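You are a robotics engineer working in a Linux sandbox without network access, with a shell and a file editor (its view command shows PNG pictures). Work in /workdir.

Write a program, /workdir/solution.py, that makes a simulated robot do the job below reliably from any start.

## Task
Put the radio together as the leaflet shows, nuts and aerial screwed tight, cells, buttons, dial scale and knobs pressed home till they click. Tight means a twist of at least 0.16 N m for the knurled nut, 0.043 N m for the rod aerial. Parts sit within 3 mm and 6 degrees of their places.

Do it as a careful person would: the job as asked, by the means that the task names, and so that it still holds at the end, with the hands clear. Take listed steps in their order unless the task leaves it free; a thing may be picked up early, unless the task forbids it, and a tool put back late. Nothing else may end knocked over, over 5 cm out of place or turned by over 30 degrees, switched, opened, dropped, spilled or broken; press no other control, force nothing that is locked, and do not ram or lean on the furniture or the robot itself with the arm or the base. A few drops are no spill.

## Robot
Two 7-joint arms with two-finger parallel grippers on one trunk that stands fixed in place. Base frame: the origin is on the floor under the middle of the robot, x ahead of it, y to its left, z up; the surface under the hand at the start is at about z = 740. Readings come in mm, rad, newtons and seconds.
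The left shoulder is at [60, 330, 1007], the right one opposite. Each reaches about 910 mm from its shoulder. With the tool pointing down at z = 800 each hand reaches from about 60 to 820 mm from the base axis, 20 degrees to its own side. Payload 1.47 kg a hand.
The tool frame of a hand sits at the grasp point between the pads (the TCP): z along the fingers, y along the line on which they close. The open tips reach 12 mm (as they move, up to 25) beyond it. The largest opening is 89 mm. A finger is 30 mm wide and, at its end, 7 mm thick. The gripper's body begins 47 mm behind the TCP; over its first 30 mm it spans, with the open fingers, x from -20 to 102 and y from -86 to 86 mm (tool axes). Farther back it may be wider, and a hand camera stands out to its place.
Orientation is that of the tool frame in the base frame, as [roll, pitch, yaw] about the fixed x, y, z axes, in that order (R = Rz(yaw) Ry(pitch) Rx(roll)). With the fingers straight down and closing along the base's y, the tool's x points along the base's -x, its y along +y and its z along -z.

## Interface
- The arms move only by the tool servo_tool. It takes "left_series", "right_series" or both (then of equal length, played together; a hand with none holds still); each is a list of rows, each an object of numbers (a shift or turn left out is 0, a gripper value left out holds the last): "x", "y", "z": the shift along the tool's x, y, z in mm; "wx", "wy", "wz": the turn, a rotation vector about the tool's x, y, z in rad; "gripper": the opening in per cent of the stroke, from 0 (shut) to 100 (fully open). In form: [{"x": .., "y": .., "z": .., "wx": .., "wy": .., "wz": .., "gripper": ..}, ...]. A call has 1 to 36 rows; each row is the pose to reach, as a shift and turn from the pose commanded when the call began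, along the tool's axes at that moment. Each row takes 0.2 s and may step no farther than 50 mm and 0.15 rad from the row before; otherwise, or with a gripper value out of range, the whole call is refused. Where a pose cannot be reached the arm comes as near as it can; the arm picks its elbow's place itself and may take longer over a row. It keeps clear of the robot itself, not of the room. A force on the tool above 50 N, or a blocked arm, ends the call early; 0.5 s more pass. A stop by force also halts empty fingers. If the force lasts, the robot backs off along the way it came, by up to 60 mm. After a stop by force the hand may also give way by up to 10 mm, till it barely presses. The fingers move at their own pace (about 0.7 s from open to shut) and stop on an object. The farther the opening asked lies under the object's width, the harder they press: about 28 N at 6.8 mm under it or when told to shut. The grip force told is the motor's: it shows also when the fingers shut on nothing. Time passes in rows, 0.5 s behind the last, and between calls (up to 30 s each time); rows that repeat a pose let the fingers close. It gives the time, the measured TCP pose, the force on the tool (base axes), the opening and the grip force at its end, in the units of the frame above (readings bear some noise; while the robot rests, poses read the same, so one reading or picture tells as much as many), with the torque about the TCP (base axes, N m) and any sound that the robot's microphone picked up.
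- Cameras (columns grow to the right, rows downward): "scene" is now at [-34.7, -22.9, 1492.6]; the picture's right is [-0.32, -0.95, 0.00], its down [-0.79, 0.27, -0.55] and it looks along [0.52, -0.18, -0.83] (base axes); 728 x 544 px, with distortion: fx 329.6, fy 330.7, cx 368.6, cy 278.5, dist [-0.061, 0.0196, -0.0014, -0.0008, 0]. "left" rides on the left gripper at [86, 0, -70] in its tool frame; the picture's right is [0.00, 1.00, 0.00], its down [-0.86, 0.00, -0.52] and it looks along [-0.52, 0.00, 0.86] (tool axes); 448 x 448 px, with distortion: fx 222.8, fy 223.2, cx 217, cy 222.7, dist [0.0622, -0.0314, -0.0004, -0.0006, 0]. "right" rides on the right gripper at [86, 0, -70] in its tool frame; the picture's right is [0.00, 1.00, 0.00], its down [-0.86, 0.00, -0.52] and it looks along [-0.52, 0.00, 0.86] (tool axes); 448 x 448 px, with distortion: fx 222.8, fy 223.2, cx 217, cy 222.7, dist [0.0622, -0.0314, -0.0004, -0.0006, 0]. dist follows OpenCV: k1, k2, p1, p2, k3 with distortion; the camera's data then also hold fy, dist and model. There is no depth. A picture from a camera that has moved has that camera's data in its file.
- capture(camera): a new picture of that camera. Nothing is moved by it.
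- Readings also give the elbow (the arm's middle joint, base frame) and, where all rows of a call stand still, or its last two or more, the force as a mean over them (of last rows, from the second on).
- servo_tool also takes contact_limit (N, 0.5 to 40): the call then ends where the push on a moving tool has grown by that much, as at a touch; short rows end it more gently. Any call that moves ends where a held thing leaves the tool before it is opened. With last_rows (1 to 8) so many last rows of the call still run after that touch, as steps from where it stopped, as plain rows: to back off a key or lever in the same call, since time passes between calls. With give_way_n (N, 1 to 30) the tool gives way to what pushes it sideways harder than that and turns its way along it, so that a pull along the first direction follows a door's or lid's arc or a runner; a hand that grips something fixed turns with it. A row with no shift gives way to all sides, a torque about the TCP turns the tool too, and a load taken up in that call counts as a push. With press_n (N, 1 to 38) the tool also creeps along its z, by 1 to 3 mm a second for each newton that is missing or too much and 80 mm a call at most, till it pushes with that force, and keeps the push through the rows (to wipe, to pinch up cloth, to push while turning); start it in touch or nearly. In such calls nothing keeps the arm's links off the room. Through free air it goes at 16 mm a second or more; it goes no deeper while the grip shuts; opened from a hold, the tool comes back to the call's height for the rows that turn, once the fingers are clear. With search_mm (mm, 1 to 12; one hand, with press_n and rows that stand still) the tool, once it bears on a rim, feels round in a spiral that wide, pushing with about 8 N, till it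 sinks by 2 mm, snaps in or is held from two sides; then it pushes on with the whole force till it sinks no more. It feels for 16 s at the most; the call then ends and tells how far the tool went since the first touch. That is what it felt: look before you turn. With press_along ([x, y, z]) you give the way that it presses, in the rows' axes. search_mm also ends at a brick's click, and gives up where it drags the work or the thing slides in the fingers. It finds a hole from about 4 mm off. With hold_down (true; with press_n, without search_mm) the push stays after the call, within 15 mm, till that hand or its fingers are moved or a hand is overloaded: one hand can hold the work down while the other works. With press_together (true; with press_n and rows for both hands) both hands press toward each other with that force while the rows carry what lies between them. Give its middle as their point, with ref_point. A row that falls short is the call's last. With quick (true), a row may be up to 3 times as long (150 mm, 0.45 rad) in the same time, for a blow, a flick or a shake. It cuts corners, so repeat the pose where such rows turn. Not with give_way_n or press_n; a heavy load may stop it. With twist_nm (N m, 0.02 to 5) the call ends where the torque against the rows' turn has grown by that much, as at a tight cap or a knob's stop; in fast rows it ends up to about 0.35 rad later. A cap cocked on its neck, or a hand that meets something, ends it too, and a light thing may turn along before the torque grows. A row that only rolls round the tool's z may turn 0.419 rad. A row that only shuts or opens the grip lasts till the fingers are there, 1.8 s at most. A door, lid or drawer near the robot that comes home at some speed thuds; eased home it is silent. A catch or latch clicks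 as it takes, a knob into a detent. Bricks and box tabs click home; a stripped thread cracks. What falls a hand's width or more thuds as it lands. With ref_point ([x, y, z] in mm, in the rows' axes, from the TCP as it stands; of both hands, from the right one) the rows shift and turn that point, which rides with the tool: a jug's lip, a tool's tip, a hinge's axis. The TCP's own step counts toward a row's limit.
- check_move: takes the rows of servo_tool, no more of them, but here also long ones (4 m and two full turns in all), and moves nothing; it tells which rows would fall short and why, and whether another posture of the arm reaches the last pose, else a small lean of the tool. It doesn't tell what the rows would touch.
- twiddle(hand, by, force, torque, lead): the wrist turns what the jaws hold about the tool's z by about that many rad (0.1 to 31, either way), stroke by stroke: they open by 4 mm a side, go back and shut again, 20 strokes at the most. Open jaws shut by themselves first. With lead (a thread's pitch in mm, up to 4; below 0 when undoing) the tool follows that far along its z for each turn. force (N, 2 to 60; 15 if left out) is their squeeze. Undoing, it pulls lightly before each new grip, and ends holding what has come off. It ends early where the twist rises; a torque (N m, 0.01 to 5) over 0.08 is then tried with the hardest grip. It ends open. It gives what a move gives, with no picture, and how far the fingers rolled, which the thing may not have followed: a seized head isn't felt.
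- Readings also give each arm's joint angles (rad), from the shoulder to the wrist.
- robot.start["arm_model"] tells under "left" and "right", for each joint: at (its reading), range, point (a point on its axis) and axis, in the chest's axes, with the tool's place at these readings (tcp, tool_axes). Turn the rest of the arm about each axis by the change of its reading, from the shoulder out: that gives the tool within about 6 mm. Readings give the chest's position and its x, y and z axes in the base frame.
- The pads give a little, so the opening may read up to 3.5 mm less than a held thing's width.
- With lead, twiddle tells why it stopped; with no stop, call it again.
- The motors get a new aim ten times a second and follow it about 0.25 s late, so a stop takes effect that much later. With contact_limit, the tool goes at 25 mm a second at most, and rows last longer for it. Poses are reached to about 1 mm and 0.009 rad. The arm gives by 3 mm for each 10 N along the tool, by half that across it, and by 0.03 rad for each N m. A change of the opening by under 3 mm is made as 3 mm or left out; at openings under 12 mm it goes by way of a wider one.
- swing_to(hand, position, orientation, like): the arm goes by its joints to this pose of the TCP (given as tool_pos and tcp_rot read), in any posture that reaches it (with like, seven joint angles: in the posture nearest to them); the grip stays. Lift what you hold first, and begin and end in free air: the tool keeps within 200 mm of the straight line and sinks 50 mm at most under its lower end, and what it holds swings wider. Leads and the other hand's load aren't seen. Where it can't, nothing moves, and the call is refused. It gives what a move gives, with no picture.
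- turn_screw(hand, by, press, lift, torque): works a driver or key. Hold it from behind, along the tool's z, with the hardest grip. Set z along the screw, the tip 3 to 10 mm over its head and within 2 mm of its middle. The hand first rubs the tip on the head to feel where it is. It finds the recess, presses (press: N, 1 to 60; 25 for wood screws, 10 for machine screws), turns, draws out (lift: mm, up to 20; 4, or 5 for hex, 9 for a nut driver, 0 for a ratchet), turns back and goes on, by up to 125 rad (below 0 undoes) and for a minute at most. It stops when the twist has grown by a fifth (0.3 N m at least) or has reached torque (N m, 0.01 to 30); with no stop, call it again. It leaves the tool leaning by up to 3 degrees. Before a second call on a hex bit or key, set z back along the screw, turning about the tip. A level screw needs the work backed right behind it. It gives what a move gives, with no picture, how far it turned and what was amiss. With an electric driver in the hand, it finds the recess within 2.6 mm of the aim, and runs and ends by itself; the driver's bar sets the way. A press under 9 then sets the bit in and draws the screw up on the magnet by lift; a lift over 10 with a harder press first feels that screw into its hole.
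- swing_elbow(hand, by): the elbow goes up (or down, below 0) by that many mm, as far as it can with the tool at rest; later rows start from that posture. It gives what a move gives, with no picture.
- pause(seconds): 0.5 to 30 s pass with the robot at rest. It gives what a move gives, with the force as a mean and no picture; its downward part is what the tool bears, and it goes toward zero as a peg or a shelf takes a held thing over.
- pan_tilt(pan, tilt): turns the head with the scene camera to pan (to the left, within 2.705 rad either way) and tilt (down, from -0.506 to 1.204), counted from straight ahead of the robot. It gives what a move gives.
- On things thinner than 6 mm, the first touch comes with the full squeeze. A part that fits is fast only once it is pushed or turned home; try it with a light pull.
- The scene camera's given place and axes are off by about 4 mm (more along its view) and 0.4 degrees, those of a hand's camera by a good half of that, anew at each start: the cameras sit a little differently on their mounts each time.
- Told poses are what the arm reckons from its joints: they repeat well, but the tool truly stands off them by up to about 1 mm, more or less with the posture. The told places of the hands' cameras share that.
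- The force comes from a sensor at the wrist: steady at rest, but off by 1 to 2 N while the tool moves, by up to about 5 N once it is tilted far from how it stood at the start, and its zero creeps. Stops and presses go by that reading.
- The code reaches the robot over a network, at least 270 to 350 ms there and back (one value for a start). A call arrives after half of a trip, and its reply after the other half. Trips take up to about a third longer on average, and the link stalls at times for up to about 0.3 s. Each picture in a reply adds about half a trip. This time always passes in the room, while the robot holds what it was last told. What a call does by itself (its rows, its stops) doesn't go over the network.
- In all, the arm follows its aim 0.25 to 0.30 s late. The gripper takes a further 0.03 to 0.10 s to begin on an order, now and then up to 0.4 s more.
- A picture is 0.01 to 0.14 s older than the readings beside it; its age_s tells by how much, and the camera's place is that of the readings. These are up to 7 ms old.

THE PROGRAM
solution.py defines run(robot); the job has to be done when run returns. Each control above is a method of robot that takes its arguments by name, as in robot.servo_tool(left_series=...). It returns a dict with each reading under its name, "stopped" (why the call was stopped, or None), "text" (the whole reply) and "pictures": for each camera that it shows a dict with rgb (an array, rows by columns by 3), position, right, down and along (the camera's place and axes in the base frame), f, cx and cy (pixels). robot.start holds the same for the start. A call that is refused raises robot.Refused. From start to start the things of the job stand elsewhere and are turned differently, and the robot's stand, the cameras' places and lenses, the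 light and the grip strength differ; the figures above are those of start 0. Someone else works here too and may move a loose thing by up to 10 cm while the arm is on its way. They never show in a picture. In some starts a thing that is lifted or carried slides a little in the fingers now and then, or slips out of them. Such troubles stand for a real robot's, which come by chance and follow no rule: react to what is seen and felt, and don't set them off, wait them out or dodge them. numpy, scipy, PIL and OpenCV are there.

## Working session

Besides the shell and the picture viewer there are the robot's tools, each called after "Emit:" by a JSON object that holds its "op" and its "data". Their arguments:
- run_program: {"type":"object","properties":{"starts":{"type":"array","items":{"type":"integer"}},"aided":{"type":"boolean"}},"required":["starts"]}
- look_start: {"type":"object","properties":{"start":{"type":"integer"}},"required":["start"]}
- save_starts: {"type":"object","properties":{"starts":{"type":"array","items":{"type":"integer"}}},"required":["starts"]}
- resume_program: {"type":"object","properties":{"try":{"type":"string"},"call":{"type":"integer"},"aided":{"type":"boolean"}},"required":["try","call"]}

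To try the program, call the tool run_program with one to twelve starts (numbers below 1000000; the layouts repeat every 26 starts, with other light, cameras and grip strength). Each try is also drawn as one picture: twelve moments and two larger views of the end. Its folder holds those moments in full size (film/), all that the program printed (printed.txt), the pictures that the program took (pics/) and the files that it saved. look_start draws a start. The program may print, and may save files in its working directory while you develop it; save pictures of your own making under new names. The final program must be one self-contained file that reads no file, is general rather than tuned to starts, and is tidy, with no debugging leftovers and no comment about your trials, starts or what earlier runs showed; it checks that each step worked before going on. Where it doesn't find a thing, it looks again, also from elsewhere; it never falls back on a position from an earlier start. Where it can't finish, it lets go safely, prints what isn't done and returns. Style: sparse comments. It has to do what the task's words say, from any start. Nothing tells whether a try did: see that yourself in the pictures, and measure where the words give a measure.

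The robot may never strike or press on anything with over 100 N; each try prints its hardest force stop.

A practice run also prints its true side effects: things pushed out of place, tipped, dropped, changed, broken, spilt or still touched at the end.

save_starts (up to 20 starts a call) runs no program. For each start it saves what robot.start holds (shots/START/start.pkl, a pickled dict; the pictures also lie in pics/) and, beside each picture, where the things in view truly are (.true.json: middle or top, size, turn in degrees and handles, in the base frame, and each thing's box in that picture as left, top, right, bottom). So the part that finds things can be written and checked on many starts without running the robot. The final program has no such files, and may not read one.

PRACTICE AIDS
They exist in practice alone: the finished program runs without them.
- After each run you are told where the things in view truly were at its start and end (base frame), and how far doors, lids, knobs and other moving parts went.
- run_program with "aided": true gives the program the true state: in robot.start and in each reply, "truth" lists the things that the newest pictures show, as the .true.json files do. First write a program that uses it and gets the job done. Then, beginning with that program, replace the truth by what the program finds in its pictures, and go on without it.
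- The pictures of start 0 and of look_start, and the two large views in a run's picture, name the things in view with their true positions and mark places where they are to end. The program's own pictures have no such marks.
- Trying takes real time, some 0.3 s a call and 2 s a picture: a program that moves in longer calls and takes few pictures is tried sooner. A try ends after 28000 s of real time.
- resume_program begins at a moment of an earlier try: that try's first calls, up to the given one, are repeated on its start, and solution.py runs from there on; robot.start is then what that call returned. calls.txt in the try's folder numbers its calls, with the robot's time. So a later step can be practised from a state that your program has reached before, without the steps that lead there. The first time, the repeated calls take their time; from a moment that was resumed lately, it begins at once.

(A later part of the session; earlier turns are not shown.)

View /workdir/tmp/a.png

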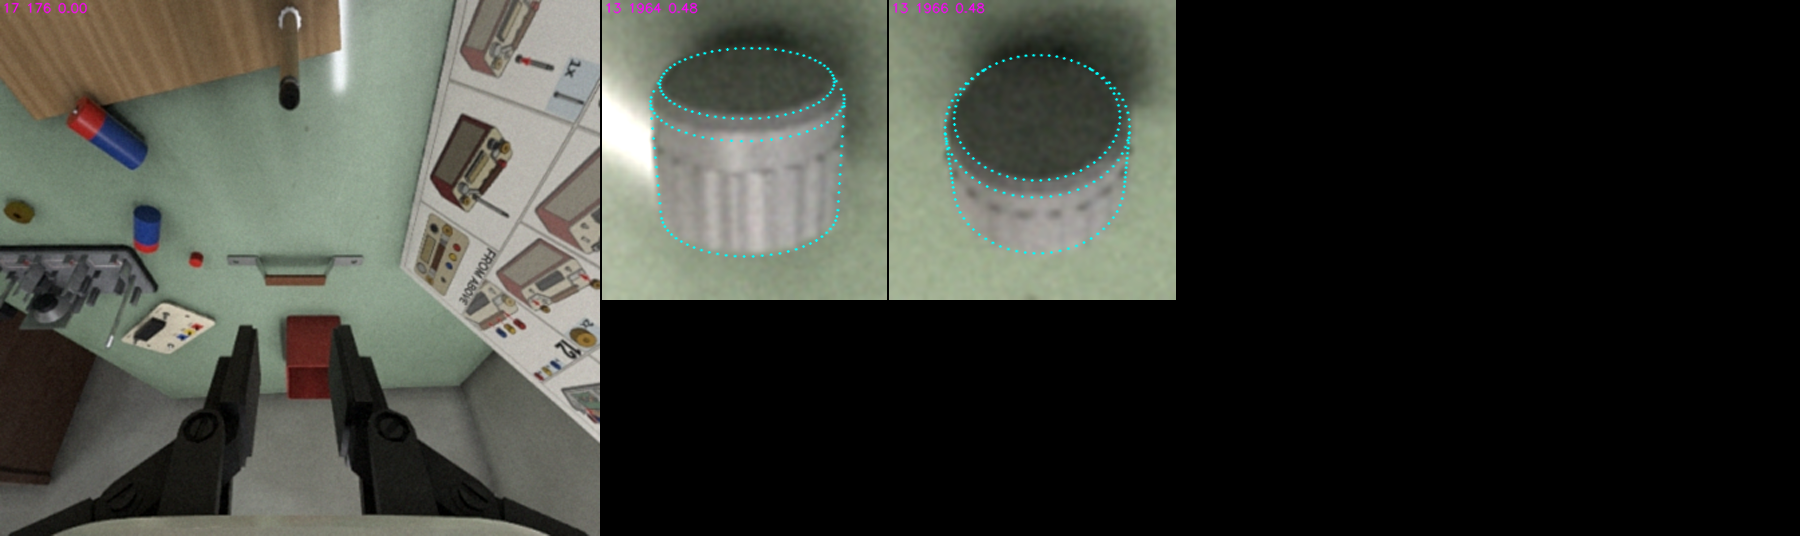

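Emit:
{"op": "run_program", "data": {"starts": [39,40,41,43,44,45,46,47,51]}}

```text
start 39: the program ran to its end; ended at 1572 s after 673 calls; force stops 0; side effects: none; picture: runs/029_start39/film.png
truly, at the start (base frame, mm): radio chassis middle [504.0, -333.0, 796.0], turned -158.0 degrees; transformer middle [445.0, 79.0, 751.0], turned -34.0 degrees; square speaker middle [434.0, -92.0, 750.0], turned -22.0 degrees; amplifier board middle [704.0, -63.0, 783.0], turned -90.0 degrees; tuner board middle [705.0, -139.0, 778.0], turned -90.0 degrees; ferrite rod middle [619.0, 149.0, 746.0], turned 96.0 degrees; radio cabinet middle [757.0, -619.0, 784.0], turned 21.0 degrees; control panel middle [522.0, -613.0, 750.0], turned -154.0 degrees; carrying handle middle [696.0, -332.0, 758.0], turned -100.0 degrees; radio cell middle [532.0, -186.0, 761.0], turned 132.0 degrees; radio cell middle [832.0, 15.0, 753.0], turned 74.0 degrees; radio cell middle [750.0, 90.0, 753.0], turned 8.0 degrees; knurled nut middle [661.0, -161.0, 754.0], turned 84.0 degrees; knurled nut middle [519.0, -481.0, 746.0], turned -146.0 degrees; red band button middle [626.0, -198.0, 754.0], turned 106.0 degrees; yellow band button middle [706.0, 33.0, 754.0], turned -13.0 degrees
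truly, at the end (base frame, mm): radio chassis middle [514.0, -332.0, 796.0], turned -160.0 degrees; radio cabinet middle [514.0, -332.0, 790.0], turned -160.0 degrees; control panel middle [514.0, -332.0, 839.0], turned -160.0 degrees; carrying handle middle [514.0, -332.0, 856.0], turned -160.0 degrees; knurled nut middle [443.0, -357.0, 848.0], turned 60.0 degrees; knurled nut middle [585.0, -306.0, 848.0], turned -156.0 degrees; yellow band button middle [550.0, -349.0, 845.0], turned -102.0 degrees; volume knob middle [561.0, -285.0, 847.0], turned 2.0 degrees; tuning knob middle [448.0, -326.0, 847.0], turned 119.0 degrees; dial scale middle [504.0, -305.0, 850.0], turned -160.0 degrees; rod aerial middle [482.0, -374.0, 895.0], turned -110.0 degrees; battery carton middle [505.0, 468.0, 748.0], turned -95.0 degrees; brown return box right front ear middle [488.0, 565.0, 741.0], turned to -0.0 degrees (shut 90.0, open 0.0); brown return box inner wall middle [440.0, 678.0, 741.0], turned to 0.0 degrees (shut 90.0, open 0.0); brown return box wall top middle [465.0, 678.0, 741.0], turned to -0.0 degrees (shut 90.0, open 0.0); brown return box right side middle [578.0, 565.0, 741.0], turned to 0.0 degrees (shut 90.0, open 0.0)
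truly, parts that move: brown return box right front ear turns from 90 (shut) to 0 (open) degrees: -0 at the start, -0 to -0 on the way, -0 at the end; brown return box inner wall turns from 90 (shut) to 0 (open) degrees: 0 at the start, 0 to 0 on the way, 0 at the end; brown return box wall top turns from 90 (shut) to 0 (open) degrees: -0 at the start, -0 to -0 on the way, -0 at the end; brown return box right side turns from 90 (shut) to 0 (open) degrees: 0 at the start, 0 to 0 on the way, 0 at the end
20 done;  ; real 1816 cpu 65 MB 451 calls 673 in calls 1687

start 40: the program ran to its end; ended at 1898 s after 870 calls; force stops 1, the hardest at 50 N; side effects: none; picture: runs/029_start40/film.png
truly, at the start (base frame, mm): radio chassis middle [532.0, -344.0, 796.0], turned -97.0 degrees; transformer middle [710.0, -151.0, 751.0], turned 88.0 degrees; square speaker middle [591.0, 57.0, 758.0], turned 150.0 degrees; amplifier board middle [654.0, -13.0, 783.0], turned -90.0 degrees; tuner board middle [655.0, -89.0, 778.0], turned -90.0 degrees; ferrite rod middle [789.0, 66.0, 746.0], turned -165.0 degrees; radio cabinet middle [699.0, -588.0, 784.0], turned -107.0 degrees; control panel middle [327.0, -401.0, 750.0], turned 3.0 degrees; carrying handle middle [640.0, -331.0, 758.0], turned -92.0 degrees; radio cell middle [321.0, -151.0, 753.0], turned 145.0 degrees; radio cell middle [611.0, 193.0, 753.0], turned 39.0 degrees; radio cell middle [402.0, -228.0, 753.0], turned 163.0 degrees; knurled nut middle [697.0, -269.0, 746.0], turned -16.0 degrees; knurled nut middle [620.0, -116.0, 754.0], turned 52.0 degrees; red band button middle [355.0, 140.0, 746.0], turned -90.0 degrees; yellow band button middle [702.0, -219.0, 746.0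], turned -179.0 degrees
truly, at the end (base frame, mm): radio chassis middle [536.0, -345.0, 796.0], turned -98.0 degrees; radio cabinet middle [537.0, -345.0, 790.0], turned -98.0 degrees; control panel middle [537.0, -345.0, 839.0], turned -98.0 degrees; carrying handle middle [537.0, -346.0, 856.0], turned -98.0 degrees; knurled nut middle [547.0, -271.0, 848.0], turned -32.0 degrees; knurled nut middle [525.0, -419.0, 848.0], turned 50.0 degrees; red band button middle [573.0, -295.0, 845.0], turned -62.0 degrees; yellow band button middle [569.0, -321.0, 845.0], turned 174.0 degrees; volume knob middle [517.0, -282.0, 847.0], turned -52.0 degrees; tuning knob middle [500.0, -400.0, 847.0], turned 34.0 degrees; dial scale middle [509.0, -341.0, 850.0], turned -98.0 degrees; rod aerial middle [559.0, -392.0, 895.0], turned -96.0 degrees; battery carton middle [455.0, 518.0, 748.0], turned -95.0 degrees; earphone case middle [580.0, 513.0, 750.0], turned -90.0 degrees; brown return box right side middle [528.0, 615.0, 741.0], turned to 0.0 degrees (shut 90.0, open 0.0)
truly, parts that move: brown return box right side turns from 90 (shut) to 0 (open) degrees: 0 at the start, 0 to 0 on the way, 0 at the end
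20 done; transformer: the transformer has slipped out of the right hand / red button: the red button has slipped out of the right hand / dial scale: the dial scale has slipped out of the right hand / dial scale: the place has moved away under the hand / dial scale: the dial scale has slipped out of the right hand / dial scale: the right hand was stopped: stopped in row 5 (right hand): ; real 2117 cpu 104 MB 454 calls 870 in calls 1942

start 41: the program ran to its end; ended at 1415 s after 623 calls; force stops 0; side effects: none; picture: runs/029_start41/film.png
truly, at the start (base frame, mm): radio chassis middle [424.0, -381.0, 796.0], turned -154.0 degrees; transformer middle [675.0, 19.0, 759.0], turned -67.0 degrees; square speaker middle [705.0, -21.0, 756.0], turned -164.0 degrees; amplifier board middle [654.0, -63.0, 783.0], turned -90.0 degrees; tuner board middle [655.0, -139.0, 778.0], turned -90.0 degrees; ferrite rod middle [387.0, 93.0, 746.0], turned 22.0 degrees; radio cabinet middle [659.0, -558.0, 784.0], turned -80.0 degrees; control panel middle [474.0, -625.0, 750.0], turned -140.0 degrees; carrying handle middle [636.0, -374.0, 758.0], turned -130.0 degrees; radio cell middle [552.0, 99.0, 753.0], turned 60.0 degrees; radio cell middle [702.0, -249.0, 753.0], turned 156.0 degrees; radio cell middle [459.0, -29.0, 761.0], turned 85.0 degrees; knurled nut middle [616.0, -75.0, 754.0], turned 141.0 degrees; knurled nut middle [358.0, -121.0, 746.0], turned 66.0 degrees; red band button middle [566.0, 32.0, 754.0], turned -58.0 degrees; yellow band button middle [503.0, -7.0, 754.0], turned 75.0 degrees
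truly, at the end (base frame, mm): radio chassis middle [438.0, -382.0, 796.0], turned -163.0 degrees; square speaker middle [466.0, -347.0, 780.0], turned -163.0 degrees; amplifier board middle [399.0, -387.0, 786.0], turned -163.0 degrees; tuner board middle [389.0, -363.0, 781.0], turned -163.0 degrees; radio cabinet middle [438.0, -382.0, 790.0], turned -163.0 degrees; control panel middle [438.0, -382.0, 839.0], turned -163.0 degrees; carrying handle middle [438.0, -382.0, 856.0], turned -163.0 degrees; knurled nut middle [366.0, -405.0, 848.0], turned 75.0 degrees; knurled nut middle [509.0, -360.0, 848.0], turned -6.0 degrees; red band button middle [498.0, -393.0, 845.0], turned -129.0 degrees; yellow band button middle [473.0, -401.0, 845.0], turned -37.0 degrees; blue band button middle [448.0, -409.0, 845.0], turned 124.0 degrees; volume knob middle [487.0, -337.0, 847.0], turned 48.0 degrees; tuning knob middle [372.0, -373.0, 847.0], turned 87.0 degrees; dial scale middle [429.0, -355.0, 850.0], turned -163.0 degrees; rod aerial middle [404.0, -422.0, 895.0], turned -110.0 degrees
20 done; panel: the fingers found 0.0 mm, not the panel ; real 1750 cpu 55 MB 450 calls 623 in calls 1633

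start 43: the program ran to its end; ended at 1555 s after 872 calls; force stops 0; side effects: none; picture: runs/029_start43/film.png
truly, at the start (base frame, mm): radio chassis middle [357.0, -366.0, 796.0], turned -8.0 degrees; transformer middle [406.0, -64.0, 751.0], turned -4.0 degrees; square speaker middle [703.0, 40.0, 756.0], turned -169.0 degrees; amplifier board middle [662.0, -23.0, 783.0], turned -88.0 degrees; tuner board middle [666.0, -99.0, 778.0], turned -88.0 degrees; ferrite rod middle [496.0, 29.0, 754.0], turned 178.0 degrees; radio cabinet middle [638.0, -618.0, 784.0], turned 81.0 degrees; control panel middle [392.0, -533.0, 750.0], turned -142.0 degrees; carrying handle middle [640.0, -388.0, 758.0], turned 171.0 degrees; radio cell middle [521.0, -205.0, 757.0], turned 110.0 degrees; radio cell middle [556.0, 197.0, 753.0], turned -8.0 degrees; radio cell middle [491.0, -305.0, 753.0], turned -122.0 degrees; knurled nut middle [374.0, -267.0, 746.0], turned 128.0 degrees; knurled nut middle [457.0, -125.0, 750.0], turned 47.0 degrees; red band button middle [519.0, -363.0, 746.0], turned -41.0 degrees; yellow band button middle [716.0, -143.0, 748.0], turned -88.0 degrees
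truly, at the end (base frame, mm): radio chassis middle [356.0, -367.0, 796.0], turned -7.0 degrees; radio cabinet middle [356.0, -367.0, 790.0], turned -7.0 degrees; control panel middle [356.0, -367.0, 839.0], turned -8.0 degrees; carrying handle middle [353.0, -396.0, 853.0], turned 168.0 degrees; knurled nut middle [374.0, -267.0, 746.0], turned 128.0 degrees; knurled nut middle [457.0, -125.0, 750.0], turned 48.0 degrees; red band button middle [519.0, -363.0, 746.0], turned -41.0 degrees; yellow band button middle [716.0, -143.0, 748.0], turned -88.0 degrees; blue band button middle [651.0, 140.0, 746.0], turned -169.0 degrees; volume knob middle [363.0, -194.0, 748.0], turned -44.0 degrees; tuning knob middle [288.0, -249.0, 748.0], turned -89.0 degrees; dial scale middle [543.0, -57.0, 758.0], turned -88.0 degrees; rod aerial middle [671.0, -160.0, 802.0], turned -88.0 degrees; battery carton middle [455.0, 518.0, 748.0], turned -95.0 degrees; brown return box right front ear middle [438.0, 615.0, 741.0], turned to -0.0 degrees (shut 90.0, open 0.0); earphone case middle [580.0, 513.0, 750.0], turned -90.0 degrees
truly, parts that move: brown return box right front ear turns from 90 (shut) to 0 (open) degrees: -0 at the start, -0 to -0 on the way, -0 at the end
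10 done; handle: the handle is not home / handle: the left hand cannot reach [ 302. -357.  928.] / handle: the handle is nowhere to be seen / handle: the handle is nowhere to be seen / handle: the handle is nowhere to be seen / handle: the handle is nowhere to be seen / handle: the handle is nowhere to be seen / Not done: handle, nut, nut, red button, yellow button, blue button, di ; real 1319 cpu 173 MB 451 calls 872 in calls 1079

start 44: the program ran to its end; ended at 1653 s after 754 calls; force stops 0; side effects: none; picture: runs/029_start44/film.png
truly, at the start (base frame, mm): radio chassis middle [590.0, -322.0, 796.0], turned -89.0 degrees; transformer middle [358.0, -129.0, 751.0], turned -108.0 degrees; square speaker middle [753.0, 112.0, 756.0], turned 66.0 degrees; amplifier board middle [704.0, -13.0, 783.0], turned -90.0 degrees; tuner board middle [705.0, -89.0, 778.0], turned -90.0 degrees; ferrite rod middle [536.0, -181.0, 746.0], turned 2.0 degrees; radio cabinet middle [715.0, -612.0, 784.0], turned -48.0 degrees; control panel middle [436.0, -558.0, 750.0], turned -21.0 degrees; carrying handle middle [704.0, -369.0, 758.0], turned -109.0 degrees; radio cell middle [508.0, 15.0, 761.0], turned -128.0 degrees; radio cell middle [613.0, 218.0, 753.0], turned -37.0 degrees; radio cell middle [536.0, 95.0, 761.0], turned -4.0 degrees; knurled nut middle [386.0, -372.0, 746.0], turned -144.0 degrees; knurled nut middle [401.0, -197.0, 746.0], turned -166.0 degrees; yellow band button middle [494.0, -230.0, 746.0], turned -175.0 degrees; blue band button middle [703.0, -241.0, 746.0], turned 143.0 degrees
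truly, at the end (base frame, mm): radio chassis middle [593.0, -328.0, 796.0], turned -88.0 degrees; radio cabinet middle [593.0, -328.0, 790.0], turned -88.0 degrees; control panel middle [593.0, -328.0, 839.0], turned -88.0 degrees; carrying handle middle [594.0, -328.0, 856.0], turned -88.0 degrees; knurled nut middle [590.0, -253.0, 848.0], turned -89.0 degrees; knurled nut middle [596.0, -403.0, 848.0], turned 150.0 degrees; red band button middle [620.0, -273.0, 845.0], turned -47.0 degrees; yellow band button middle [621.0, -299.0, 845.0], turned 82.0 degrees; volume knob middle [563.0, -270.0, 847.0], turned -8.0 degrees; tuning knob middle [568.0, -390.0, 847.0], turned 121.0 degrees; dial scale middle [565.0, -330.0, 850.0], turned -88.0 degrees; rod aerial middle [624.0, -371.0, 895.0], turned -92.0 degrees; battery carton middle [505.0, 518.0, 748.0], turned -95.0 degrees
20 done; red button: the red button has slipped out of the right hand / dial scale: the dial scale has slipped out of the right hand ; real 1894 cpu 76 MB 453 calls 754 in calls 1758

start 45: the program ran to its end; ended at 1537 s after 666 calls; force stops 0; side effects: none; picture: runs/029_start45/film.png
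truly, at the start (base frame, mm): radio chassis middle [516.0, -303.0, 796.0], turned 83.0 degrees; transformer middle [478.0, 182.0, 751.0], turned -86.0 degrees; square speaker middle [724.0, 101.0, 750.0], turned -80.0 degrees; amplifier board middle [654.0, -13.0, 783.0], turned -90.0 degrees; tuner board middle [655.0, -89.0, 778.0], turned -90.0 degrees; ferrite rod middle [735.0, -5.0, 746.0], turned 108.0 degrees; radio cabinet middle [768.0, -562.0, 784.0], turned -146.0 degrees; control panel middle [451.0, -625.0, 750.0], turned 177.0 degrees; carrying handle middle [393.0, -352.0, 758.0], turned 62.0 degrees; radio cell middle [464.0, -167.0, 761.0], turned -87.0 degrees; radio cell middle [353.0, -150.0, 753.0], turned -103.0 degrees; radio cell middle [376.0, -110.0, 753.0], turned 113.0 degrees; knurled nut middle [685.0, 174.0, 746.0], turned 160.0 degrees; knurled nut middle [735.0, -258.0, 746.0], turned -6.0 degrees; red band button middle [607.0, -171.0, 754.0], turned -167.0 degrees; yellow band button middle [492.0, -106.0, 754.0], turned -49.0 degrees
truly, at the end (base frame, mm): radio chassis middle [526.0, -305.0, 796.0], turned 83.0 degrees; radio cabinet middle [527.0, -305.0, 790.0], turned 83.0 degrees; control panel middle [527.0, -305.0, 839.0], turned 83.0 degrees; carrying handle middle [527.0, -304.0, 856.0], turned 83.0 degrees; knurled nut middle [536.0, -230.0, 848.0], turned 105.0 degrees; knurled nut middle [517.0, -379.0, 848.0], turned 24.0 degrees; red band button middle [491.0, -355.0, 845.0], turned 172.0 degrees; yellow band button middle [495.0, -329.0, 845.0], turned -83.0 degrees; blue band button middle [498.0, -303.0, 845.0], turned 79.0 degrees; volume knob middle [547.0, -368.0, 847.0], turned 69.0 degrees; tuning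 knob middle [562.0, -249.0, 847.0], turned 24.0 degrees; dial scale middle [555.0, -308.0, 850.0], turned 83.0 degrees; rod aerial middle [504.0, -258.0, 895.0], turned -77.0 degrees; battery carton middle [455.0, 518.0, 748.0], turned -95.0 degrees; brown return box right front ear middle [438.0, 615.0, 741.0], turned to -0.0 degrees (shut 90.0, open 0.0); earphone case middle [580.0, 513.0, 750.0], turned -90.0 degrees
truly, parts that move: brown return box right front ear turns from 90 (shut) to 0 (open) degrees: -0 at the start, -0 to -0 on the way, -0 at the end
20 done; nut: the fingers found 0.0 mm, not the nut ; real 1896 cpu 67 MB 453 calls 666 in calls 1760

start 46: the program ran to its end; ended at 1707 s after 782 calls; force stops 0; side effects: none; picture: runs/029_start46/film.png
truly, at the start (base frame, mm): radio chassis middle [439.0, -325.0, 796.0], turned 38.0 degrees; transformer middle [366.0, -11.0, 751.0], turned -158.0 degrees; square speaker middle [541.0, -171.0, 758.0], turned -164.0 degrees; amplifier board middle [654.0, -13.0, 783.0], turned -90.0 degrees; tuner board middle [655.0, -89.0, 778.0], turned -90.0 degrees; ferrite rod middle [476.0, 106.0, 754.0], turned -68.0 degrees; radio cabinet middle [642.0, -558.0, 784.0], turned -173.0 degrees; control panel middle [431.0, -566.0, 750.0], turned 72.0 degrees; carrying handle middle [647.0, -275.0, 758.0], turned -87.0 degrees; radio cell middle [559.0, 200.0, 753.0], turned 12.0 degrees; radio cell middle [374.0, -175.0, 753.0], turned -120.0 degrees; radio cell middle [697.0, -299.0, 753.0], turned -120.0 degrees; knurled nut middle [390.0, 72.0, 746.0], turned -141.0 degrees; knurled nut middle [376.0, -66.0, 746.0], turned 165.0 degrees; red band button middle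 [415.0, -84.0, 746.0], turned 164.0 degrees; yellow band button middle [711.0, -100.0, 746.0], turned -105.0 degrees
truly, at the end (base frame, mm): radio chassis middle [442.0, -324.0, 796.0], turned 36.0 degrees; radio cabinet middle [442.0, -324.0, 790.0], turned 36.0 degrees; control panel middle [443.0, -324.0, 839.0], turned 37.0 degrees; carrying handle middle [442.0, -323.0, 856.0], turned -144.0 degrees; knurled nut middle [502.0, -279.0, 848.0], turned 172.0 degrees; knurled nut middle [382.0, -368.0, 848.0], turned -24.0 degrees; red band button middle [382.0, -333.0, 845.0], turned 77.0 degrees; yellow band button middle [403.0, -317.0, 845.0], turned 36.0 degrees; blue band button middle [424.0, -302.0, 845.0], turned -96.0 degrees; volume knob middle [411.0, -382.0, 847.0], turned -62.0 degrees; tuning knob middle [508.0, -310.0, 847.0], turned 47.0 degrees; dial scale middle [459.0, -346.0, 850.0], turned 37.0 degrees; rod aerial middle [461.0, -274.0, 895.0], turned -92.0 degrees; battery carton middle [455.0, 518.0, 748.0], turned -95.0 degrees; brown return box right front ear middle [438.0, 615.0, 741.0], turned to -0.0 degrees (shut 90.0, open 0.0); earphone case middle [580.0, 513.0, 750.0], turned -90.0 degrees
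truly, parts that move: brown return box right front ear turns from 90 (shut) to 0 (open) degrees: -0 at the start, -0 to -0 on the way, -0 at the end
20 done; cell: the cell has slipped out of the right hand / nut: the nut has slipped out of the right hand ; real 1987 cpu 71 MB 451 calls 782 in calls 1857

start 47: the program ran to its end; ended at 1744 s after 722 calls; force stops 0; side effects: none; picture: runs/029_start47/film.png
truly, at the start (base frame, mm): radio chassis middle [490.0, -260.0, 796.0], turned 179.0 degrees; transformer middle [702.0, -76.0, 755.0], turned -146.0 degrees; square speaker middle [369.0, -89.0, 750.0], turned -161.0 degrees; amplifier board middle [654.0, -13.0, 783.0], turned -90.0 degrees; tuner board middle [655.0, -89.0, 778.0], turned -90.0 degrees; ferrite rod middle [822.0, 122.0, 746.0], turned -176.0 degrees; radio cabinet middle [670.0, -639.0, 784.0], turned -72.0 degrees; control panel middle [432.0, -587.0, 750.0], turned 5.0 degrees; carrying handle middle [626.0, -321.0, 758.0], turned -88.0 degrees; radio cell middle [363.0, -4.0, 753.0], turned -83.0 degrees; radio cell middle [589.0, 212.0, 753.0], turned 94.0 degrees; radio cell middle [490.0, -385.0, 753.0], turned -174.0 degrees; knurled nut middle [638.0, 109.0, 754.0], turned -55.0 degrees; knurled nut middle [390.0, -394.0, 746.0], turned 103.0 degrees; red band button middle [634.0, 68.0, 754.0], turned 21.0 degrees; yellow band button middle [364.0, -187.0, 746.0], turned 80.0 degrees
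truly, at the end (base frame, mm): radio chassis middle [501.0, -261.0, 796.0], turned 177.0 degrees; radio cabinet middle [501.0, -261.0, 790.0], turned 177.0 degrees; control panel middle [501.0, -261.0, 839.0], turned 177.0 degrees; carrying handle middle [502.0, -261.0, 856.0], turned -3.0 degrees; knurled nut middle [426.0, -257.0, 848.0], turned -151.0 degrees; knurled nut middle [576.0, -264.0, 848.0], turned 101.0 degrees; red band button middle [554.0, -293.0, 845.0], turned 128.0 degrees; yellow band button middle [528.0, -291.0, 845.0], turned 164.0 degrees; blue band button middle [502.0, -290.0, 845.0], turned 27.0 degrees; volume knob middle [562.0, -236.0, 847.0], turned -29.0 degrees; tuning knob middle [443.0, -230.0, 847.0], turned -174.0 degrees; dial scale middle [503.0, -233.0, 850.0], turned 177.0 degrees; rod aerial middle [456.0, -288.0, 895.0], turned -111.0 degrees; battery carton middle [455.0, 518.0, 748.0], turned -95.0 degrees; brown return box right front ear middle [438.0, 615.0, 741.0], turned to -0.0 degrees (shut 90.0, open 0.0); earphone case middle [580.0, 513.0, 750.0], turned -90.0 degrees
truly, parts that move: brown return box right front ear turns from 90 (shut) to 0 (open) degrees: -0 at the start, -0 to -0 on the way, -0 at the end
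20 done; amplifier: the amplifier has slipped out of the right hand ; real 1933 cpu 74 MB 451 calls 722 in calls 1796

start 51: the program ran to its end; ended at 1697 s after 741 calls; force stops 1, the hardest at 109 N; side effects: none; picture: runs/029_start51/film.png
truly, at the start (base frame, mm): radio chassis middle [542.0, -290.0, 796.0], turned 98.0 degrees; transformer middle [551.0, 18.0, 759.0], turned 142.0 degrees; square speaker middle [832.0, 93.0, 750.0], turned -45.0 degrees; amplifier board middle [654.0, -13.0, 783.0], turned -90.0 degrees; tuner board middle [655.0, -89.0, 778.0], turned -90.0 degrees; ferrite rod middle [403.0, -251.0, 746.0], turned -41.0 degrees; radio cabinet middle [756.0, -553.0, 784.0], turned 33.0 degrees; control panel middle [466.0, -598.0, 750.0], turned 125.0 degrees; carrying handle middle [638.0, -348.0, 758.0], turned -87.0 degrees; radio cell middle [724.0, -214.0, 753.0], turned 147.0 degrees; radio cell middle [392.0, 81.0, 753.0], turned 58.0 degrees; radio cell middle [476.0, -4.0, 761.0], turned -63.0 degrees; knurled nut middle [491.0, 126.0, 750.0], turned 96.0 degrees; knurled nut middle [376.0, -330.0, 746.0], turned -69.0 degrees; red band button middle [370.0, -68.0, 746.0], turned 100.0 degrees; yellow band button middle [728.0, 121.0, 746.0], turned 160.0 degrees
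truly, at the end (base frame, mm): radio chassis middle [543.0, -298.0, 796.0], turned 93.0 degrees; radio cabinet middle [543.0, -298.0, 790.0], turned 94.0 degrees; control panel middle [544.0, -297.0, 839.0], turned 93.0 degrees; carrying handle middle [543.0, -298.0, 856.0], turned -87.0 degrees; knurled nut middle [539.0, -223.0, 848.0], turned -159.0 degrees; knurled nut middle [548.0, -373.0, 848.0], turned -84.0 degrees; red band button middle [518.0, -353.0, 845.0], turned 61.0 degrees; yellow band button middle [516.0, -327.0, 845.0], turned 81.0 degrees; blue band button middle [515.0, -301.0, 845.0], turned 91.0 degrees; volume knob middle [575.0, -356.0, 847.0], turned -68.0 degrees; tuning knob middle [568.0, -236.0, 847.0], turned 175.0 degrees; dial scale middle [572.0, -296.0, 850.0], turned 93.0 degrees; rod aerial middle [512.0, -255.0, 895.0], turned -118.0 degrees; battery carton middle [455.0, 518.0, 748.0], turned -95.0 degrees; brown return box right front ear middle [438.0, 615.0, 741.0], turned to -0.0 degrees (shut 90.0, open 0.0); earphone case middle [580.0, 513.0, 750.0], turned -90.0 degrees
truly, parts that move: brown return box right front ear turns from 90 (shut) to 0 (open) degrees: -0 at the start, -0 to -0 on the way, -0 at the end
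20 done; panel: the panel has slipped out of the right hand ; real 2015 cpu 80 MB 450 calls 741 in calls 1865
```

```bash
cd /workdir && cat show.sh sq.sh; grep -n -B22 -A14 "stops so far: 1" runs/029_start51/dev.txt | head -60 | cut -c1-330
```

```text
#!/bin/bash
# show.sh run [from] [to]: compact view of dev.txt (ALL=1 shows plain moves too)
f=$(ls -d runs/$1* | head -1)/dev.txt
awk -v a="$2" -v b="$3" 'on&&b!=""&&index($0,b){print;exit} a==""||index($0,a){on=1} on' $f | grep -v '^STEP' | if [ -n "$CAP" ]; then cat; else grep -v '\] capture'; fi |
 sed -e "s/hardest press of base, trunk or arm so far: [0-9]* N//; s/stops so far: [0-9]*//; s/ | *$/ /; s/contact_limit/cl/; s/[{}',]//g; s/  */ /g; s/stopped in row \([0-9]*\) ([a-z]* hand): the force on the tool changed by as much as was asked.*got/TOUCH \1/; s/; the commanded pose is now//; s/\[ /[/g; s/ \]/]/g" |
 if [ -n "$ALL" ]; then cat; else grep -v '^ \[[0-9]*\] .* w [-0-9.]* $'; fi | cut -c1-${W:-220}
#!/bin/bash
# sq.sh run from to : log with capture numbers folded in, lost locates shortened
CAP=1 W=${W:-125} ./show.sh "$@" | tr '\n' '~' | sed 's/\] capture [a-z]*~//g; s/ locate [a-z ]* False~/ X/g' | tr '~' '\n' | sed 's/\(\.[0-9]\)[0-9]\([] ]\)/\1\2/2g'
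851-    [629] 1385.1 servo r 2 {'contact_limit': 5}  [571.7, -293.0, 869.7] F [-0.1, -0.4, 0.4] w 68.0 stopped in row 2 (right hand): the force on the tool changed by as much as was asked; the commanded pose now lies on the row's line, as far along as the tool got
852-  down 2.1 [ 0.28 -3.15  2.01 -0.55  1.58 -2.53] [-0.1 -0.4  0.4]
853-    [630] 1386.1 servo r 1   [570.5, -293.5, 871.8] F [-0.4, -0.5, 0.0] w 68.0 
854-    [631] 1387.2 servo r 1   [570.6, -293.2, 875.1] F [-0.5, -0.5, -0.4] w 68.0 
855-    [632] capture right
856-  load kept 0.62 [-0.01 -0.   -0.01 -0.15  0.1  -0.22]
857-  radio 0.57 [ -0.51  -4.07   0.13 -22.13]
858-    [633] 1389.4 servo r 3   [564.6, -299.2, 872.3] F [-0.1, -0.4, 0.0] w 68.0 
859-    [634] 1390.5 servo r 1   [566.0, -298.7, 871.9] F [-0.3, -0.5, 0.2] w 68.0 
860-  at entry -2.4 0 [-0.33  2.22 -0.37  0.5  -0.97  7.73]
861-    [635] 1392.5 servo r 3 {'contact_limit': 5}  [566.7, -298.3, 869.6] F [-0.6, -0.4, 0.8] w 68.0 stopped in row 3 (right hand): the force on the tool changed by as much as was asked; the commanded pose now lies on the row's line, as far along as the tool got
862-    [636] 1393.8 servo r 2 {'contact_limit': 5}  [566.4, -298.1, 869.5] F [-0.8, -1.1, 4.3] w 68.0 
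863-  down 1.6 [ 0.24  1.77  1.74 -4.5  -0.99 -0.27] [-0.8 -1.1  4.3]
864-    [637] 1395.7 servo r 2  g73 [566.3, -298.1, 869.6] F [-0.3, -0.4, 0.0] w 72.8 
865-    [638] 1397.1 servo r 3   [566.0, -298.1, 896.0] F [-0.1, -0.5, -0.2] w 72.8 
866-    [639] 1399.0 servo r 1  g0 [566.2, -298.2, 895.8] F [-0.1, -0.5, 0.1] w 0.0 
867-    [640] 1400.1 servo r 1   [569.3, -296.7, 902.0] F [-0.1, -0.4, -0.2] w 0.0 
868-    [641] 1402.5 servo r 6 {'contact_limit': 4}  [569.6, -296.8, 878.0] F [-0.4, -0.6, 0.8] w 0.0 stopped in row 6 (right hand): the force on the tool changed by as much as was asked; the commanded pose now lies on the row's line, as far along as the tool got
869-    [642] 1403.8 servo r 1 {'contact_limit': 4}  [569.8, -296.8, 878.0] F [-0.5, -0.4, 0.6] w 0.0 stopped in row 1 (right hand): the force on the tool changed by as much as was asked; the commanded pose now lies on the row's line, as far along as the tool got
870-  pressing from 1.618122701162747
871-    [643] 1405.3 servo r 3 {'press_n': 18}  [570.9, -296.5, 877.6] F [-5.3, -2.3, 17.5] w 0.0 
872-  pressed 18 1.2181227011627698 [-5.3 -2.3 17.5]
873:    [644] 1406.9 servo r 3 {'press_n': 28}  [575.2, -296.4, 876.1] F [-2.1, 0.1, 2.5] w 0.0 heard: snap | stops so far: 1, the hardest at 109 N | stopped in row 3 (right hand): the force on the tool passed its limit at 109 N (the readings are from after the stop); the commanded pose is now the measured one
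874-  pressed 28 -0.28187729883723023 [-2.1  0.1  2.5]
875:    [645] 1408.4 servo r 1   [569.2, -296.4, 901.1] F [-0.1, -0.1, 0.0] w 0.0 stops so far: 1, the hardest at 109 N
876-=== 17 volume knob at call 645
877:    [646] 1410.0 servo r 1  g40 [569.1, -296.4, 900.8] F [-0.3, -0.3, 0.0] w 40.0 stops so far: 1, the hardest at 109 N
878:    [647] 1411.2 servo r 1   [568.7, -296.6, 929.7] F [-0.4, -0.4, 0.0] w 40.0 stops so far: 1, the hardest at 109 N
879:    [648] 1414.1 swing r    [476.7, 150.8, 929.3] F [-0.4, -0.4, -0.3] w 40.0 stops so far: 1, the hardest at 109 N
880:    [649] 1416.3 servo r 3   [476.2, 152.5, 843.2] F [-0.1, -0.5, 0.0] w 40.0 stops so far: 1, the hardest at 109 N
881-    [650] capture right
882:    [651] 1418.0 servo r 1   [475.8, 152.0, 869.2] F [-0.3, -0.4, -0.5] w 40.0 stops so far: 1, the hardest at 109 N
883:    [652] 1419.6 swing r    [517.6, 195.8, 870.3] F [-0.2, -0.4, -0.3] w 40.0 stops so far: 1, the hardest at 109 N
884:    [653] 1421.1 servo r 2   [527.1, 207.0, 817.6] F [-0.1, -0.3, -0.3] w 40.0 stops so far: 1, the hardest at 109 N
885-    [654] capture right
886-  locate volume knob True 0.59 [529.98 207.24 747.95] moved [ 0.96 -0.86  0.  ] tilt 0.0 
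887:    [655] 1423.9 servo r 1  g40 [532.3, 209.5, 798.3] F [-0.3, -0.4, -0.2] w 40.0 stops so far: 1, the hardest at 109 N
888:    [656] 1425.9 servo r 6 {'contact_limit': 5}  [532.0, 209.4, 770.3] F [-0.5, -0.5, -0.3] w 40.0 stops so far: 1, the hardest at 109 N
889:    [657] 1427.5 servo r 2  g0 [532.1, 209.4, 770.2] F [-0.5, -0.5, -0.4] w 21.6 stops so far: 1, the hardest at 109 N
890:    [658] 1429.9 servo r 3   [531.9, 209.3, 809.6] F [-0.2, -0.5, -0.3] w 21.6 stops so far: 1, the hardest at 109 N
891:    [659] 1431.9 servo r 4   [512.6, 186.4, 929.7] F [-0.4, -0.6, -0.2] w 21.6 stops so far: 1, the hardest at 109 N
892:    [660] 1434.2 swing r    [576.9, -357.2, 929.0] F [-0.2, -0.2, 0.1] w 21.6 stops so far: 1, the hardest at 109 N
893:    [661] 1435.5 servo r 1   [577.1, -356.3, 901.0] F [-0.3, -0.5, -0.3] w 21.6 stops so far: 1, the hardest at 109 N
894-    [662] capture right
895-  load kept 0.40 [-0.02  0.04 -0.01 -0.02  0.07  0.  ]
896-  radio 0.54 [ 0.14 -0.37 -0.11  0.17]
897:    [663] 1438.1 servo r 1   [577.5, -356.3, 896.6] F [-0.4, -0.5, -0.5] w 21.6 stops so far: 1, the hardest at 109 N
898:    [664] 1439.6 servo r 3 {'contact_limit': 4}  [576.9, -356.2, 885.5] F [-0.3, -0.5, -0.1] w 21.6 stops so far: 1, the hardest at 109 N
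899-    [665] capture right
900-  load kept 0.33 [-0.    0.01 -0.   -0.06  0.04 -0.  ]
901-  radio 0.59 [-0.05 -0.46  0.09  2.21]
902:    [666] 1441.4 servo r 1   [577.4, -356.5, 882.1] F [-0.3, -0.4, -0.1] w 21.6 stops so far: 1, the hardest at 109 N
903:    [667] 1442.4 servo r 1   [576.9, -357.6, 882.3] F [-0.3, -0.4, 0.0] w 21.6 stops so far: 1, the hardest at 109 N
904-  at entry 0 0 [-0.74  0.14 -0.12  0.73 -0.33  2.52]
905:    [668] 1444.5 servo r 6 {'contact_limit': 5}  [576.6, -356.8, 871.2] F [-0.1, -0.3, -0.1] w 21.6 stops so far: 1, the hardest at 109 N
906-  down -1.2 [ 0.11  0.36 -1.22  0.73 -0.33  2.52] [-0.1 -0.3 -0.1]
907:    [669] 1446.0 servo r 2  g26 [576.6, -356.8, 871.2] F [-0.2, -0.4, -0.2] w 25.6 stops so far: 1, the hardest at 109 N
908:    [670] 1447.5 servo r 3   [576.6, -357.0, 901.2] F [-0.1, -0.4, -0.3] w 25.6 stops so far: 1, the hardest at 109 N
909:    [671] 1449.0 servo r 1  g0 [577.0, -357.0, 901.2] F [-0.3, -0.4, -0.3] w 0.0 stops so far: 1, the hardest at 109 N
910:    [672] 1450.2 servo r 1   [573.8, -357.2, 903.8] F [-0.5, -0.2, -0.7] w 0.0 stops so far: 1, the hardest at 109 N
```

```bash
cd /workdir && awk '/^=== 16/,/^=== 17/' runs/029_start40/dev.txt | cut -c1-210 | sed 's/| stops so far: 1//' | head -150
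```

```text
=== 16 dial scale at call 607
    [608] 1337.0 servo r 1  g86 [557.3, -344.4, 885.1] F [-0.5, -0.7, 0.4] w 86.1 
    [609] 1338.4 servo r 2   [557.1, -343.9, 930.2] F [-0.6, -0.3, 0.4] w 86.1 
    [610] 1340.2 swing r    [453.6, -41.8, 930.1] F [-0.7, -0.5, 0.6] w 86.1 
    [611] 1341.7 servo r 3   [454.0, -41.5, 849.5] F [-0.1, -0.3, 0.8] w 86.1 
    [612] capture right
    [613] 1343.7 servo r 3   [529.1, -41.9, 824.0] F [-0.3, -0.6, 0.9] w 86.1 
    [614] capture right
  locate dial scale True 0.74 [534.49 -40.27 759.18] moved [ 0.58  1.59 -0.12] tilt 0.0 
    [615] 1345.8 servo r 1  g86 [534.6, -40.5, 804.0] F [-0.2, -0.4, 0.4] w 86.1 
    [616] 1347.9 servo r 6 {'contact_limit': 5}  [534.5, -40.0, 776.1] F [-0.4, -0.5, 0.6] w 86.1 
    [617] 1349.9 servo r 2  g0 [534.4, -40.0, 776.3] F [-0.3, -0.6, 0.6] w 68.0 
    [618] 1351.3 servo r 3   [534.0, -40.4, 815.5] F [-0.2, -0.3, 0.2] w 68.0 
    [619] 1352.8 servo r 3   [534.0, -40.7, 929.6] F [-0.6, -0.4, 0.7] w 68.0 
    [620] 1354.5 swing r    [533.6, -271.0, 935.1] F [0.8, -6.4, 2.3] w 0.0 heard: thud | stopped (right hand): the held thing left the tool; the commanded pose is now the measured one
    [621] 1356.1 pause r  {'seconds': 0.8}  [533.7, -258.1, 933.9] F [-0.4, -0.7, 0.4] w 0.0 
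dial scale: the dial scale has slipped out of the right hand
    [622] 1357.6 servo r 3   [539.9, -257.7, 1021.6] F [0.0, -0.5, 0.6] w 0.0 
    [623] capture right
  locate dial scale True 0.75 [ 568.12 -188.18  760.  ] moved [ 34.36  69.78 -88.34] tilt 0.0 
    [624] 1360.1 servo r 1  g86 [540.0, -257.9, 1021.8] F [-0.1, -0.7, 0.2] w 85.7 
    [625] 1362.3 swing r    [526.1, -250.2, 929.7] F [-0.3, -0.6, 0.5] w 85.7 
    [626] 1363.6 servo r 2   [526.5, -250.2, 894.9] F [-0.2, -0.3, 0.4] w 86.1 
    [627] capture right
    [628] 1365.4 servo r 1   [525.6, -250.9, 929.8] F [0.0, -0.2, 0.0] w 85.7 
    [629] 1366.7 swing r    [565.4, -192.2, 929.7] F [-0.2, -0.5, 0.5] w 85.7 
    [630] 1368.4 servo r 4   [565.6, -192.4, 824.9] F [-0.3, -0.2, 0.7] w 86.1 
    [631] capture right
  locate dial scale True 0.73 [ 566.54 -185.93  747.14] moved [ -1.58   2.25 -12.86] tilt 8.0 
    [632] 1370.5 servo r 2  g86 [569.3, -189.3, 791.7] F [0.0, -0.6, 0.6] w 85.7 
    [633] 1372.6 servo r 6 {'contact_limit': 5}  [567.0, -188.2, 763.4] F [-0.1, -0.5, 0.7] w 85.7 
    [634] 1375.0 servo r 2  g0 [568.0, -188.6, 765.1] F [0.6, -1.5, 3.9] w 68.0 
    [635] 1376.6 servo r 3   [569.6, -190.9, 803.5] F [0.0, -0.4, 0.6] w 68.0 
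    [636] 1378.5 servo r 4   [569.0, -191.4, 960.4] F [-0.3, -0.4, 0.5] w 68.0 
    [637] 1381.8 swing r    [622.8, -341.4, 960.2] F [0.1, -0.5, 0.4] w 68.0 
    [638] 1383.6 servo r 5   [502.8, -339.1, 894.5] F [-0.6, -0.9, 0.3] w 68.0 
    [639] capture right
  load kept 0.61 [-0.08 -0.19 -0.08  2.1   0.08 -2.03]
  radio 0.55 [ 0.21  0.47 -0.06  0.19]
    [640] 1386.1 servo r 4   [622.3, -342.5, 989.3] F [0.0, -0.7, 0.5] w 68.0 
    [641] 1387.2 swing r    [622.9, -341.1, 989.8] F [-0.4, -0.5, 0.4] w 68.0 
    [642] 1390.1 servo r 6   [503.4, -337.5, 890.1] F [-0.2, 0.0, 0.3] w 68.0 
    [643] 1392.3 servo r 3 {'contact_limit': 4}  [503.3, -338.6, 878.5] F [-0.4, -0.4, 0.1] w 68.0 
    [644] capture right
  load kept 0.52 free 0.62 [  9.31  -0.82  -8.87   0.19 192.01  -1.55]
  radio 0.57 [-0.68 -0.29 -0.12 -7.59]
dial scale: the place has moved away under the hand
    [645] 1394.9 servo r 4   [503.1, -338.5, 1019.9] F [-0.2, -0.5, -0.2] w 68.0 
    [646] 1397.8 swing r    [503.5, -338.6, 1020.4] F [-0.4, -0.6, 0.3] w 68.0 
    [647] 1399.5 servo r 4   [503.1, -338.1, 920.7] F [0.1, -0.3, 0.5] w 68.0 
    [648] 1404.1 swing r    [324.0, -154.1, 870.7] F [-0.5, -0.4, 0.3] w 68.0 
    [649] 1405.6 servo r 3   [324.4, -154.6, 797.9] F [-0.4, -0.3, 0.4] w 68.0 
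    [650] 1406.6 servo r 1   [324.6, -155.1, 782.1] F [-0.6, -0.4, 0.0] w 68.0 
    [651] 1409.1 servo r 8 {'contact_limit': 2.5}  [324.9, -154.3, 766.9] F [0.0, -0.3, 0.5] w 68.0 
    [652] 1410.5 servo r 2  g84 [324.7, -154.5, 766.7] F [-0.1, -0.4, 0.6] w 84.0 
    [653] 1412.2 servo r 3   [324.6, -154.7, 826.8] F [-0.1, -0.6, 0.3] w 84.0 
    [654] 1413.8 servo r 4   [335.9, -147.1, 923.7] F [-0.2, -0.3, 0.2] w 84.0 
    [655] capture right
  locate dial scale True 0.73 [ 322.16 -155.7   745.86] moved [-7.84 -5.7  -4.14] tilt 8.9 
    [656] 1415.8 servo r 1  g86 [336.1, -147.0, 923.4] F [-0.2, -0.6, 0.4] w 84.0 
    [657] 1420.0 swing r    [492.5, -39.1, 869.7] F [-0.5, -0.6, 0.2] w 84.0 
    [658] 1421.8 servo r 5   [392.4, -106.6, 824.0] F [-0.1, -0.5, 0.6] w 84.0 
    [659] capture right
    [660] 1424.1 servo r 4   [492.8, -39.5, 870.0] F [-0.3, -0.5, 0.4] w 84.0 
    [661] 1426.8 swing r    [326.2, -147.9, 870.0] F [-0.1, -0.2, 0.6] w 84.0 
    [662] 1428.3 servo r 3   [326.9, -147.8, 809.1] F [-0.3, -0.4, 0.5] w 84.0 
    [663] capture right
  locate dial scale True 0.79 [ 322.24 -156.08  741.9 ] moved [ 0.08 -0.38 -3.96] tilt 0.0 
    [664] 1430.4 servo r 2  g86 [322.2, -156.3, 787.1] F [-0.5, -0.7, 0.6] w 84.0 
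    [665] 1432.4 servo r 6 {'contact_limit': 5}  [322.3, -156.8, 758.7] F [-0.6, -0.3, 0.1] w 84.0 
    [666] 1434.1 servo r 2  g0 [322.8, -156.4, 759.8] F [-2.4, -1.3, 5.3] w 68.0 
    [667] 1435.6 servo r 3   [321.8, -156.2, 798.7] F [-0.8, -0.6, 0.0] w 68.0 
    [668] 1437.5 servo r 4   [321.4, -156.0, 930.6] F [-0.5, -0.5, 0.7] w 68.0 
    [669] 1441.8 swing r    [502.5, -339.0, 930.8] F [-0.5, -0.6, 0.3] w 68.0 
    [670] 1443.3 servo r 2   [502.6, -338.6, 894.1] F [-0.3, -0.8, 0.6] w 48.1 stopped in row 2 (right hand): the held thing left the tool; the commanded pose is now the measured one
    [671] 1444.9 pause r  {'seconds': 0.8}  [502.4, -338.6, 894.0] F [-0.2, -0.9, 0.7] w 0.0 
dial scale: the dial scale has slipped out of the right hand
    [672] 1446.9 servo r 5   [508.8, -338.5, 1021.2] F [-0.3, -0.8, 0.2] w 0.0 
    [673] capture right
  locate dial scale False
    [674] 1451.0 swing r    [502.8, -344.9, 1020.9] F [-0.3, -0.8, 0.4] w 0.0 
    [675] capture right
  locate dial scale False
    [676] 1457.8 swing r    [503.2, -332.5, 1021.2] F [-0.5, -0.6, 0.3] w 0.0 
    [677] capture right
  locate dial scale False
    [678] 1463.9 swing r    [460.2, -232.0, 990.3] F [-0.5, -0.5, 0.3] w 0.0 
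    [679] capture right
    [680] 1466.5 swing r    [530.0, -232.1, 969.8] F [-0.8, -0.4, 0.0] w 0.0 
    [681] capture right
    [682] 1469.0 swing r    [680.7, -472.1, 970.4] F [-0.7, -0.6, 0.5] w 0.0 
    [683] capture right
    [684] 1471.6 swing r    [460.0, -472.8, 990.6] F [-0.3, -0.4, 0.6] w 0.0 
    [685] capture right
    [686] 1473.8 swing r    [459.3, -713.8, 990.4] F [-1.0, -0.8, 0.7] w 0.0 
    [687] capture right
    [688] 1476.1 swing r    [549.9, -712.0, 970.2] F [-0.6, -0.9, 0.3] w 0.0 
    [689] capture right
    [690] 1478.4 swing r    [620.3, -592.7, 980.7] F [-0.4, -0.6, 0.6] w 0.0 
    [691] capture right
    [692] 1481.6 servo r 9   [619.5, -332.8, 980.1] F [-0.6, -0.3, 0.6] w 0.0 
    [693] capture right
    [694] 1484.0 swing l    [460.1, 231.8, 989.5] F [-0.4, 1.0, -0.1] w 28.8 
    [695] capture left
    [696] 1487.3 swing l    [570.4, 233.7, 970.1] F [-0.5, 0.8, -1.1] w 28.8 
    [697] capture left
    [698] 1490.5 swing r    [331.6, -639.4, 1059.4] F [-0.3, -0.5, 0.6] w 0.0 
    [699] 1492.7 swing l    [680.1, 12.7, 970.2] F [-0.3, 1.1, -1.1] w 28.8 
    [700] capture left
    [701] 1494.8 swing l    [459.2, 12.6, 990.7] F [-0.4, 0.5, 0.2] w 28.8 
    [702] capture left
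    [703] 1500.8 swing r    [796.5, -502.3, 869.7] F [-0.6, -0.3, -0.1] w 0.0 
    [704] 1501.9 servo r 1   [796.6, -502.8, 866.0] F [-0.7, -0.6, 0.2] w 0.0 
    [705] capture right
  locate dial scale True 0.4 [ 837.86 -435.54  750.75] moved [-70.06   2.41   0.75] tilt 15.8 
  fetch dial scale 
    [706] 1504.6 servo r 1  g36 [796.5, -502.8, 866.0] F [-0.6, -0.7, 0.3] w 35.9 
    [707] 1506.2 servo r 2   [795.6, -503.3, 929.7] F [-0.5, -0.5, 0.7] w 35.9 
    [708] 1508.3 swing r    [743.4, -457.7, 930.6] F [-0.5, -0.5, 0.6] w 35.9 
    [709] 1509.8 servo r 3   [743.5, -458.2, 861.0] F [-0.5, -0.5, 0.4] w 35.9 
    [710] capture right
    [711] 1512.3 servo r 4   [743.0, -459.4, 989.6] F [-0.3, -0.7, 0.7] w 35.9 
    [712] 1513.9 swing r    [803.7, -447.8, 989.5] F [-0.5, -0.5, -0.4] w 35.9 
    [713] 1515.5 servo r 6   [816.7, -450.6, 915.3] F [-0.6, -0.8, 0.4] w 35.9 stops so far: 1, the hardest at 50 N | stopped in row 5 (right hand): the force on the tool passed its limit at 50 N (the readings 
dial scale: the right hand was stopped: stopped in row 5 (right hand): the force on the tool passed its limit at 50 N (the readings are from after the stop); the commanded pose is now the measured one
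    [714] 1518.7 swing l    [300.7, 429.8, 1060.2] F [-0.3, 1.0, -0.4] w 28.8 stops so far: 1, the hardest at 50 N
    [715] 1520.0 servo r 2   [816.6, -450.3, 990.3] F [-0.5, -0.5, -0.5] w 35.9 stops so far: 1, the hardest at 50 N
    [716] 1523.6 swing r    [460.8, -204.9, 989.7] F [-0.7, -0.3, 0.2] w 35.9 stops so far: 1, the hardest at 50 N
    [717] capture right
    [718] 1526.1 swing r    [530.4, -205.6, 970.0] F [-0.7, -0.5, 0.1] w 35.9 stops so far: 1, the hardest at 50 N
    [719] capture right
    [720] 1529.4 swing r    [679.9, -443.8, 969.7] F [-0.9, -0.6, 0.2] w 35.9 stops so far: 1, the hardest at 50 N
    [721] capture right
    [722] 1532.8 swing r    [459.6, -445.1, 990.1] F [-0.4, -0.4, 0.6] w 35.9 stops so far: 1, the hardest at 50 N
    [723] capture right
    [724] 1535.8 servo r 8   [460.3, -685.1, 990.7] F [-0.1, -0.1, 0.3] w 35.9 stops so far: 1, the hardest at 50 N
    [725] capture right
    [726] 1538.0 swing r    [550.5, -685.5, 970.6] F [-0.5, -0.7, 0.0] w 35.9 stops so far: 1, the hardest at 50 N
    [727] capture right
    [728] 1540.4 swing r    [620.5, -565.6, 979.8] F [-0.4, -0.1, 0.2] w 35.9 stops so far: 1, the hardest at 50 N
    [729] capture right
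    [730] 1544.6 servo r 9   [619.7, -306.3, 979.2] F [-0.2, -0.4, 0.2] w 35.9 stops so far: 1, the hardest at 50 N
    [731] capture right
    [732] 1547.8 swing r    [331.0, -639.7, 1059.8] F [-0.4, -0.5, 0.3] w 35.9 stops so far: 1, the hardest at 50 N
    [733] 1550.5 swing l    [460.1, 160.5, 990.5] F [-0.6, 1.1, -0.4] w 28.8 stops so far: 1, the hardest at 50 N
    [734] capture left
    [735] 1553.9 swing l    [570.3, 159.7, 970.3] F [-0.9, 1.0, -1.0] w 28.8 stops so far: 1, the hardest at 50 N
    [736] capture left
    [737] 1557.3 swing l    [680.4, -59.9, 970.6] F [-0.8, 1.3, -1.3] w 28.8 stops so far: 1, the hardest at 50 N
    [738] capture left
```

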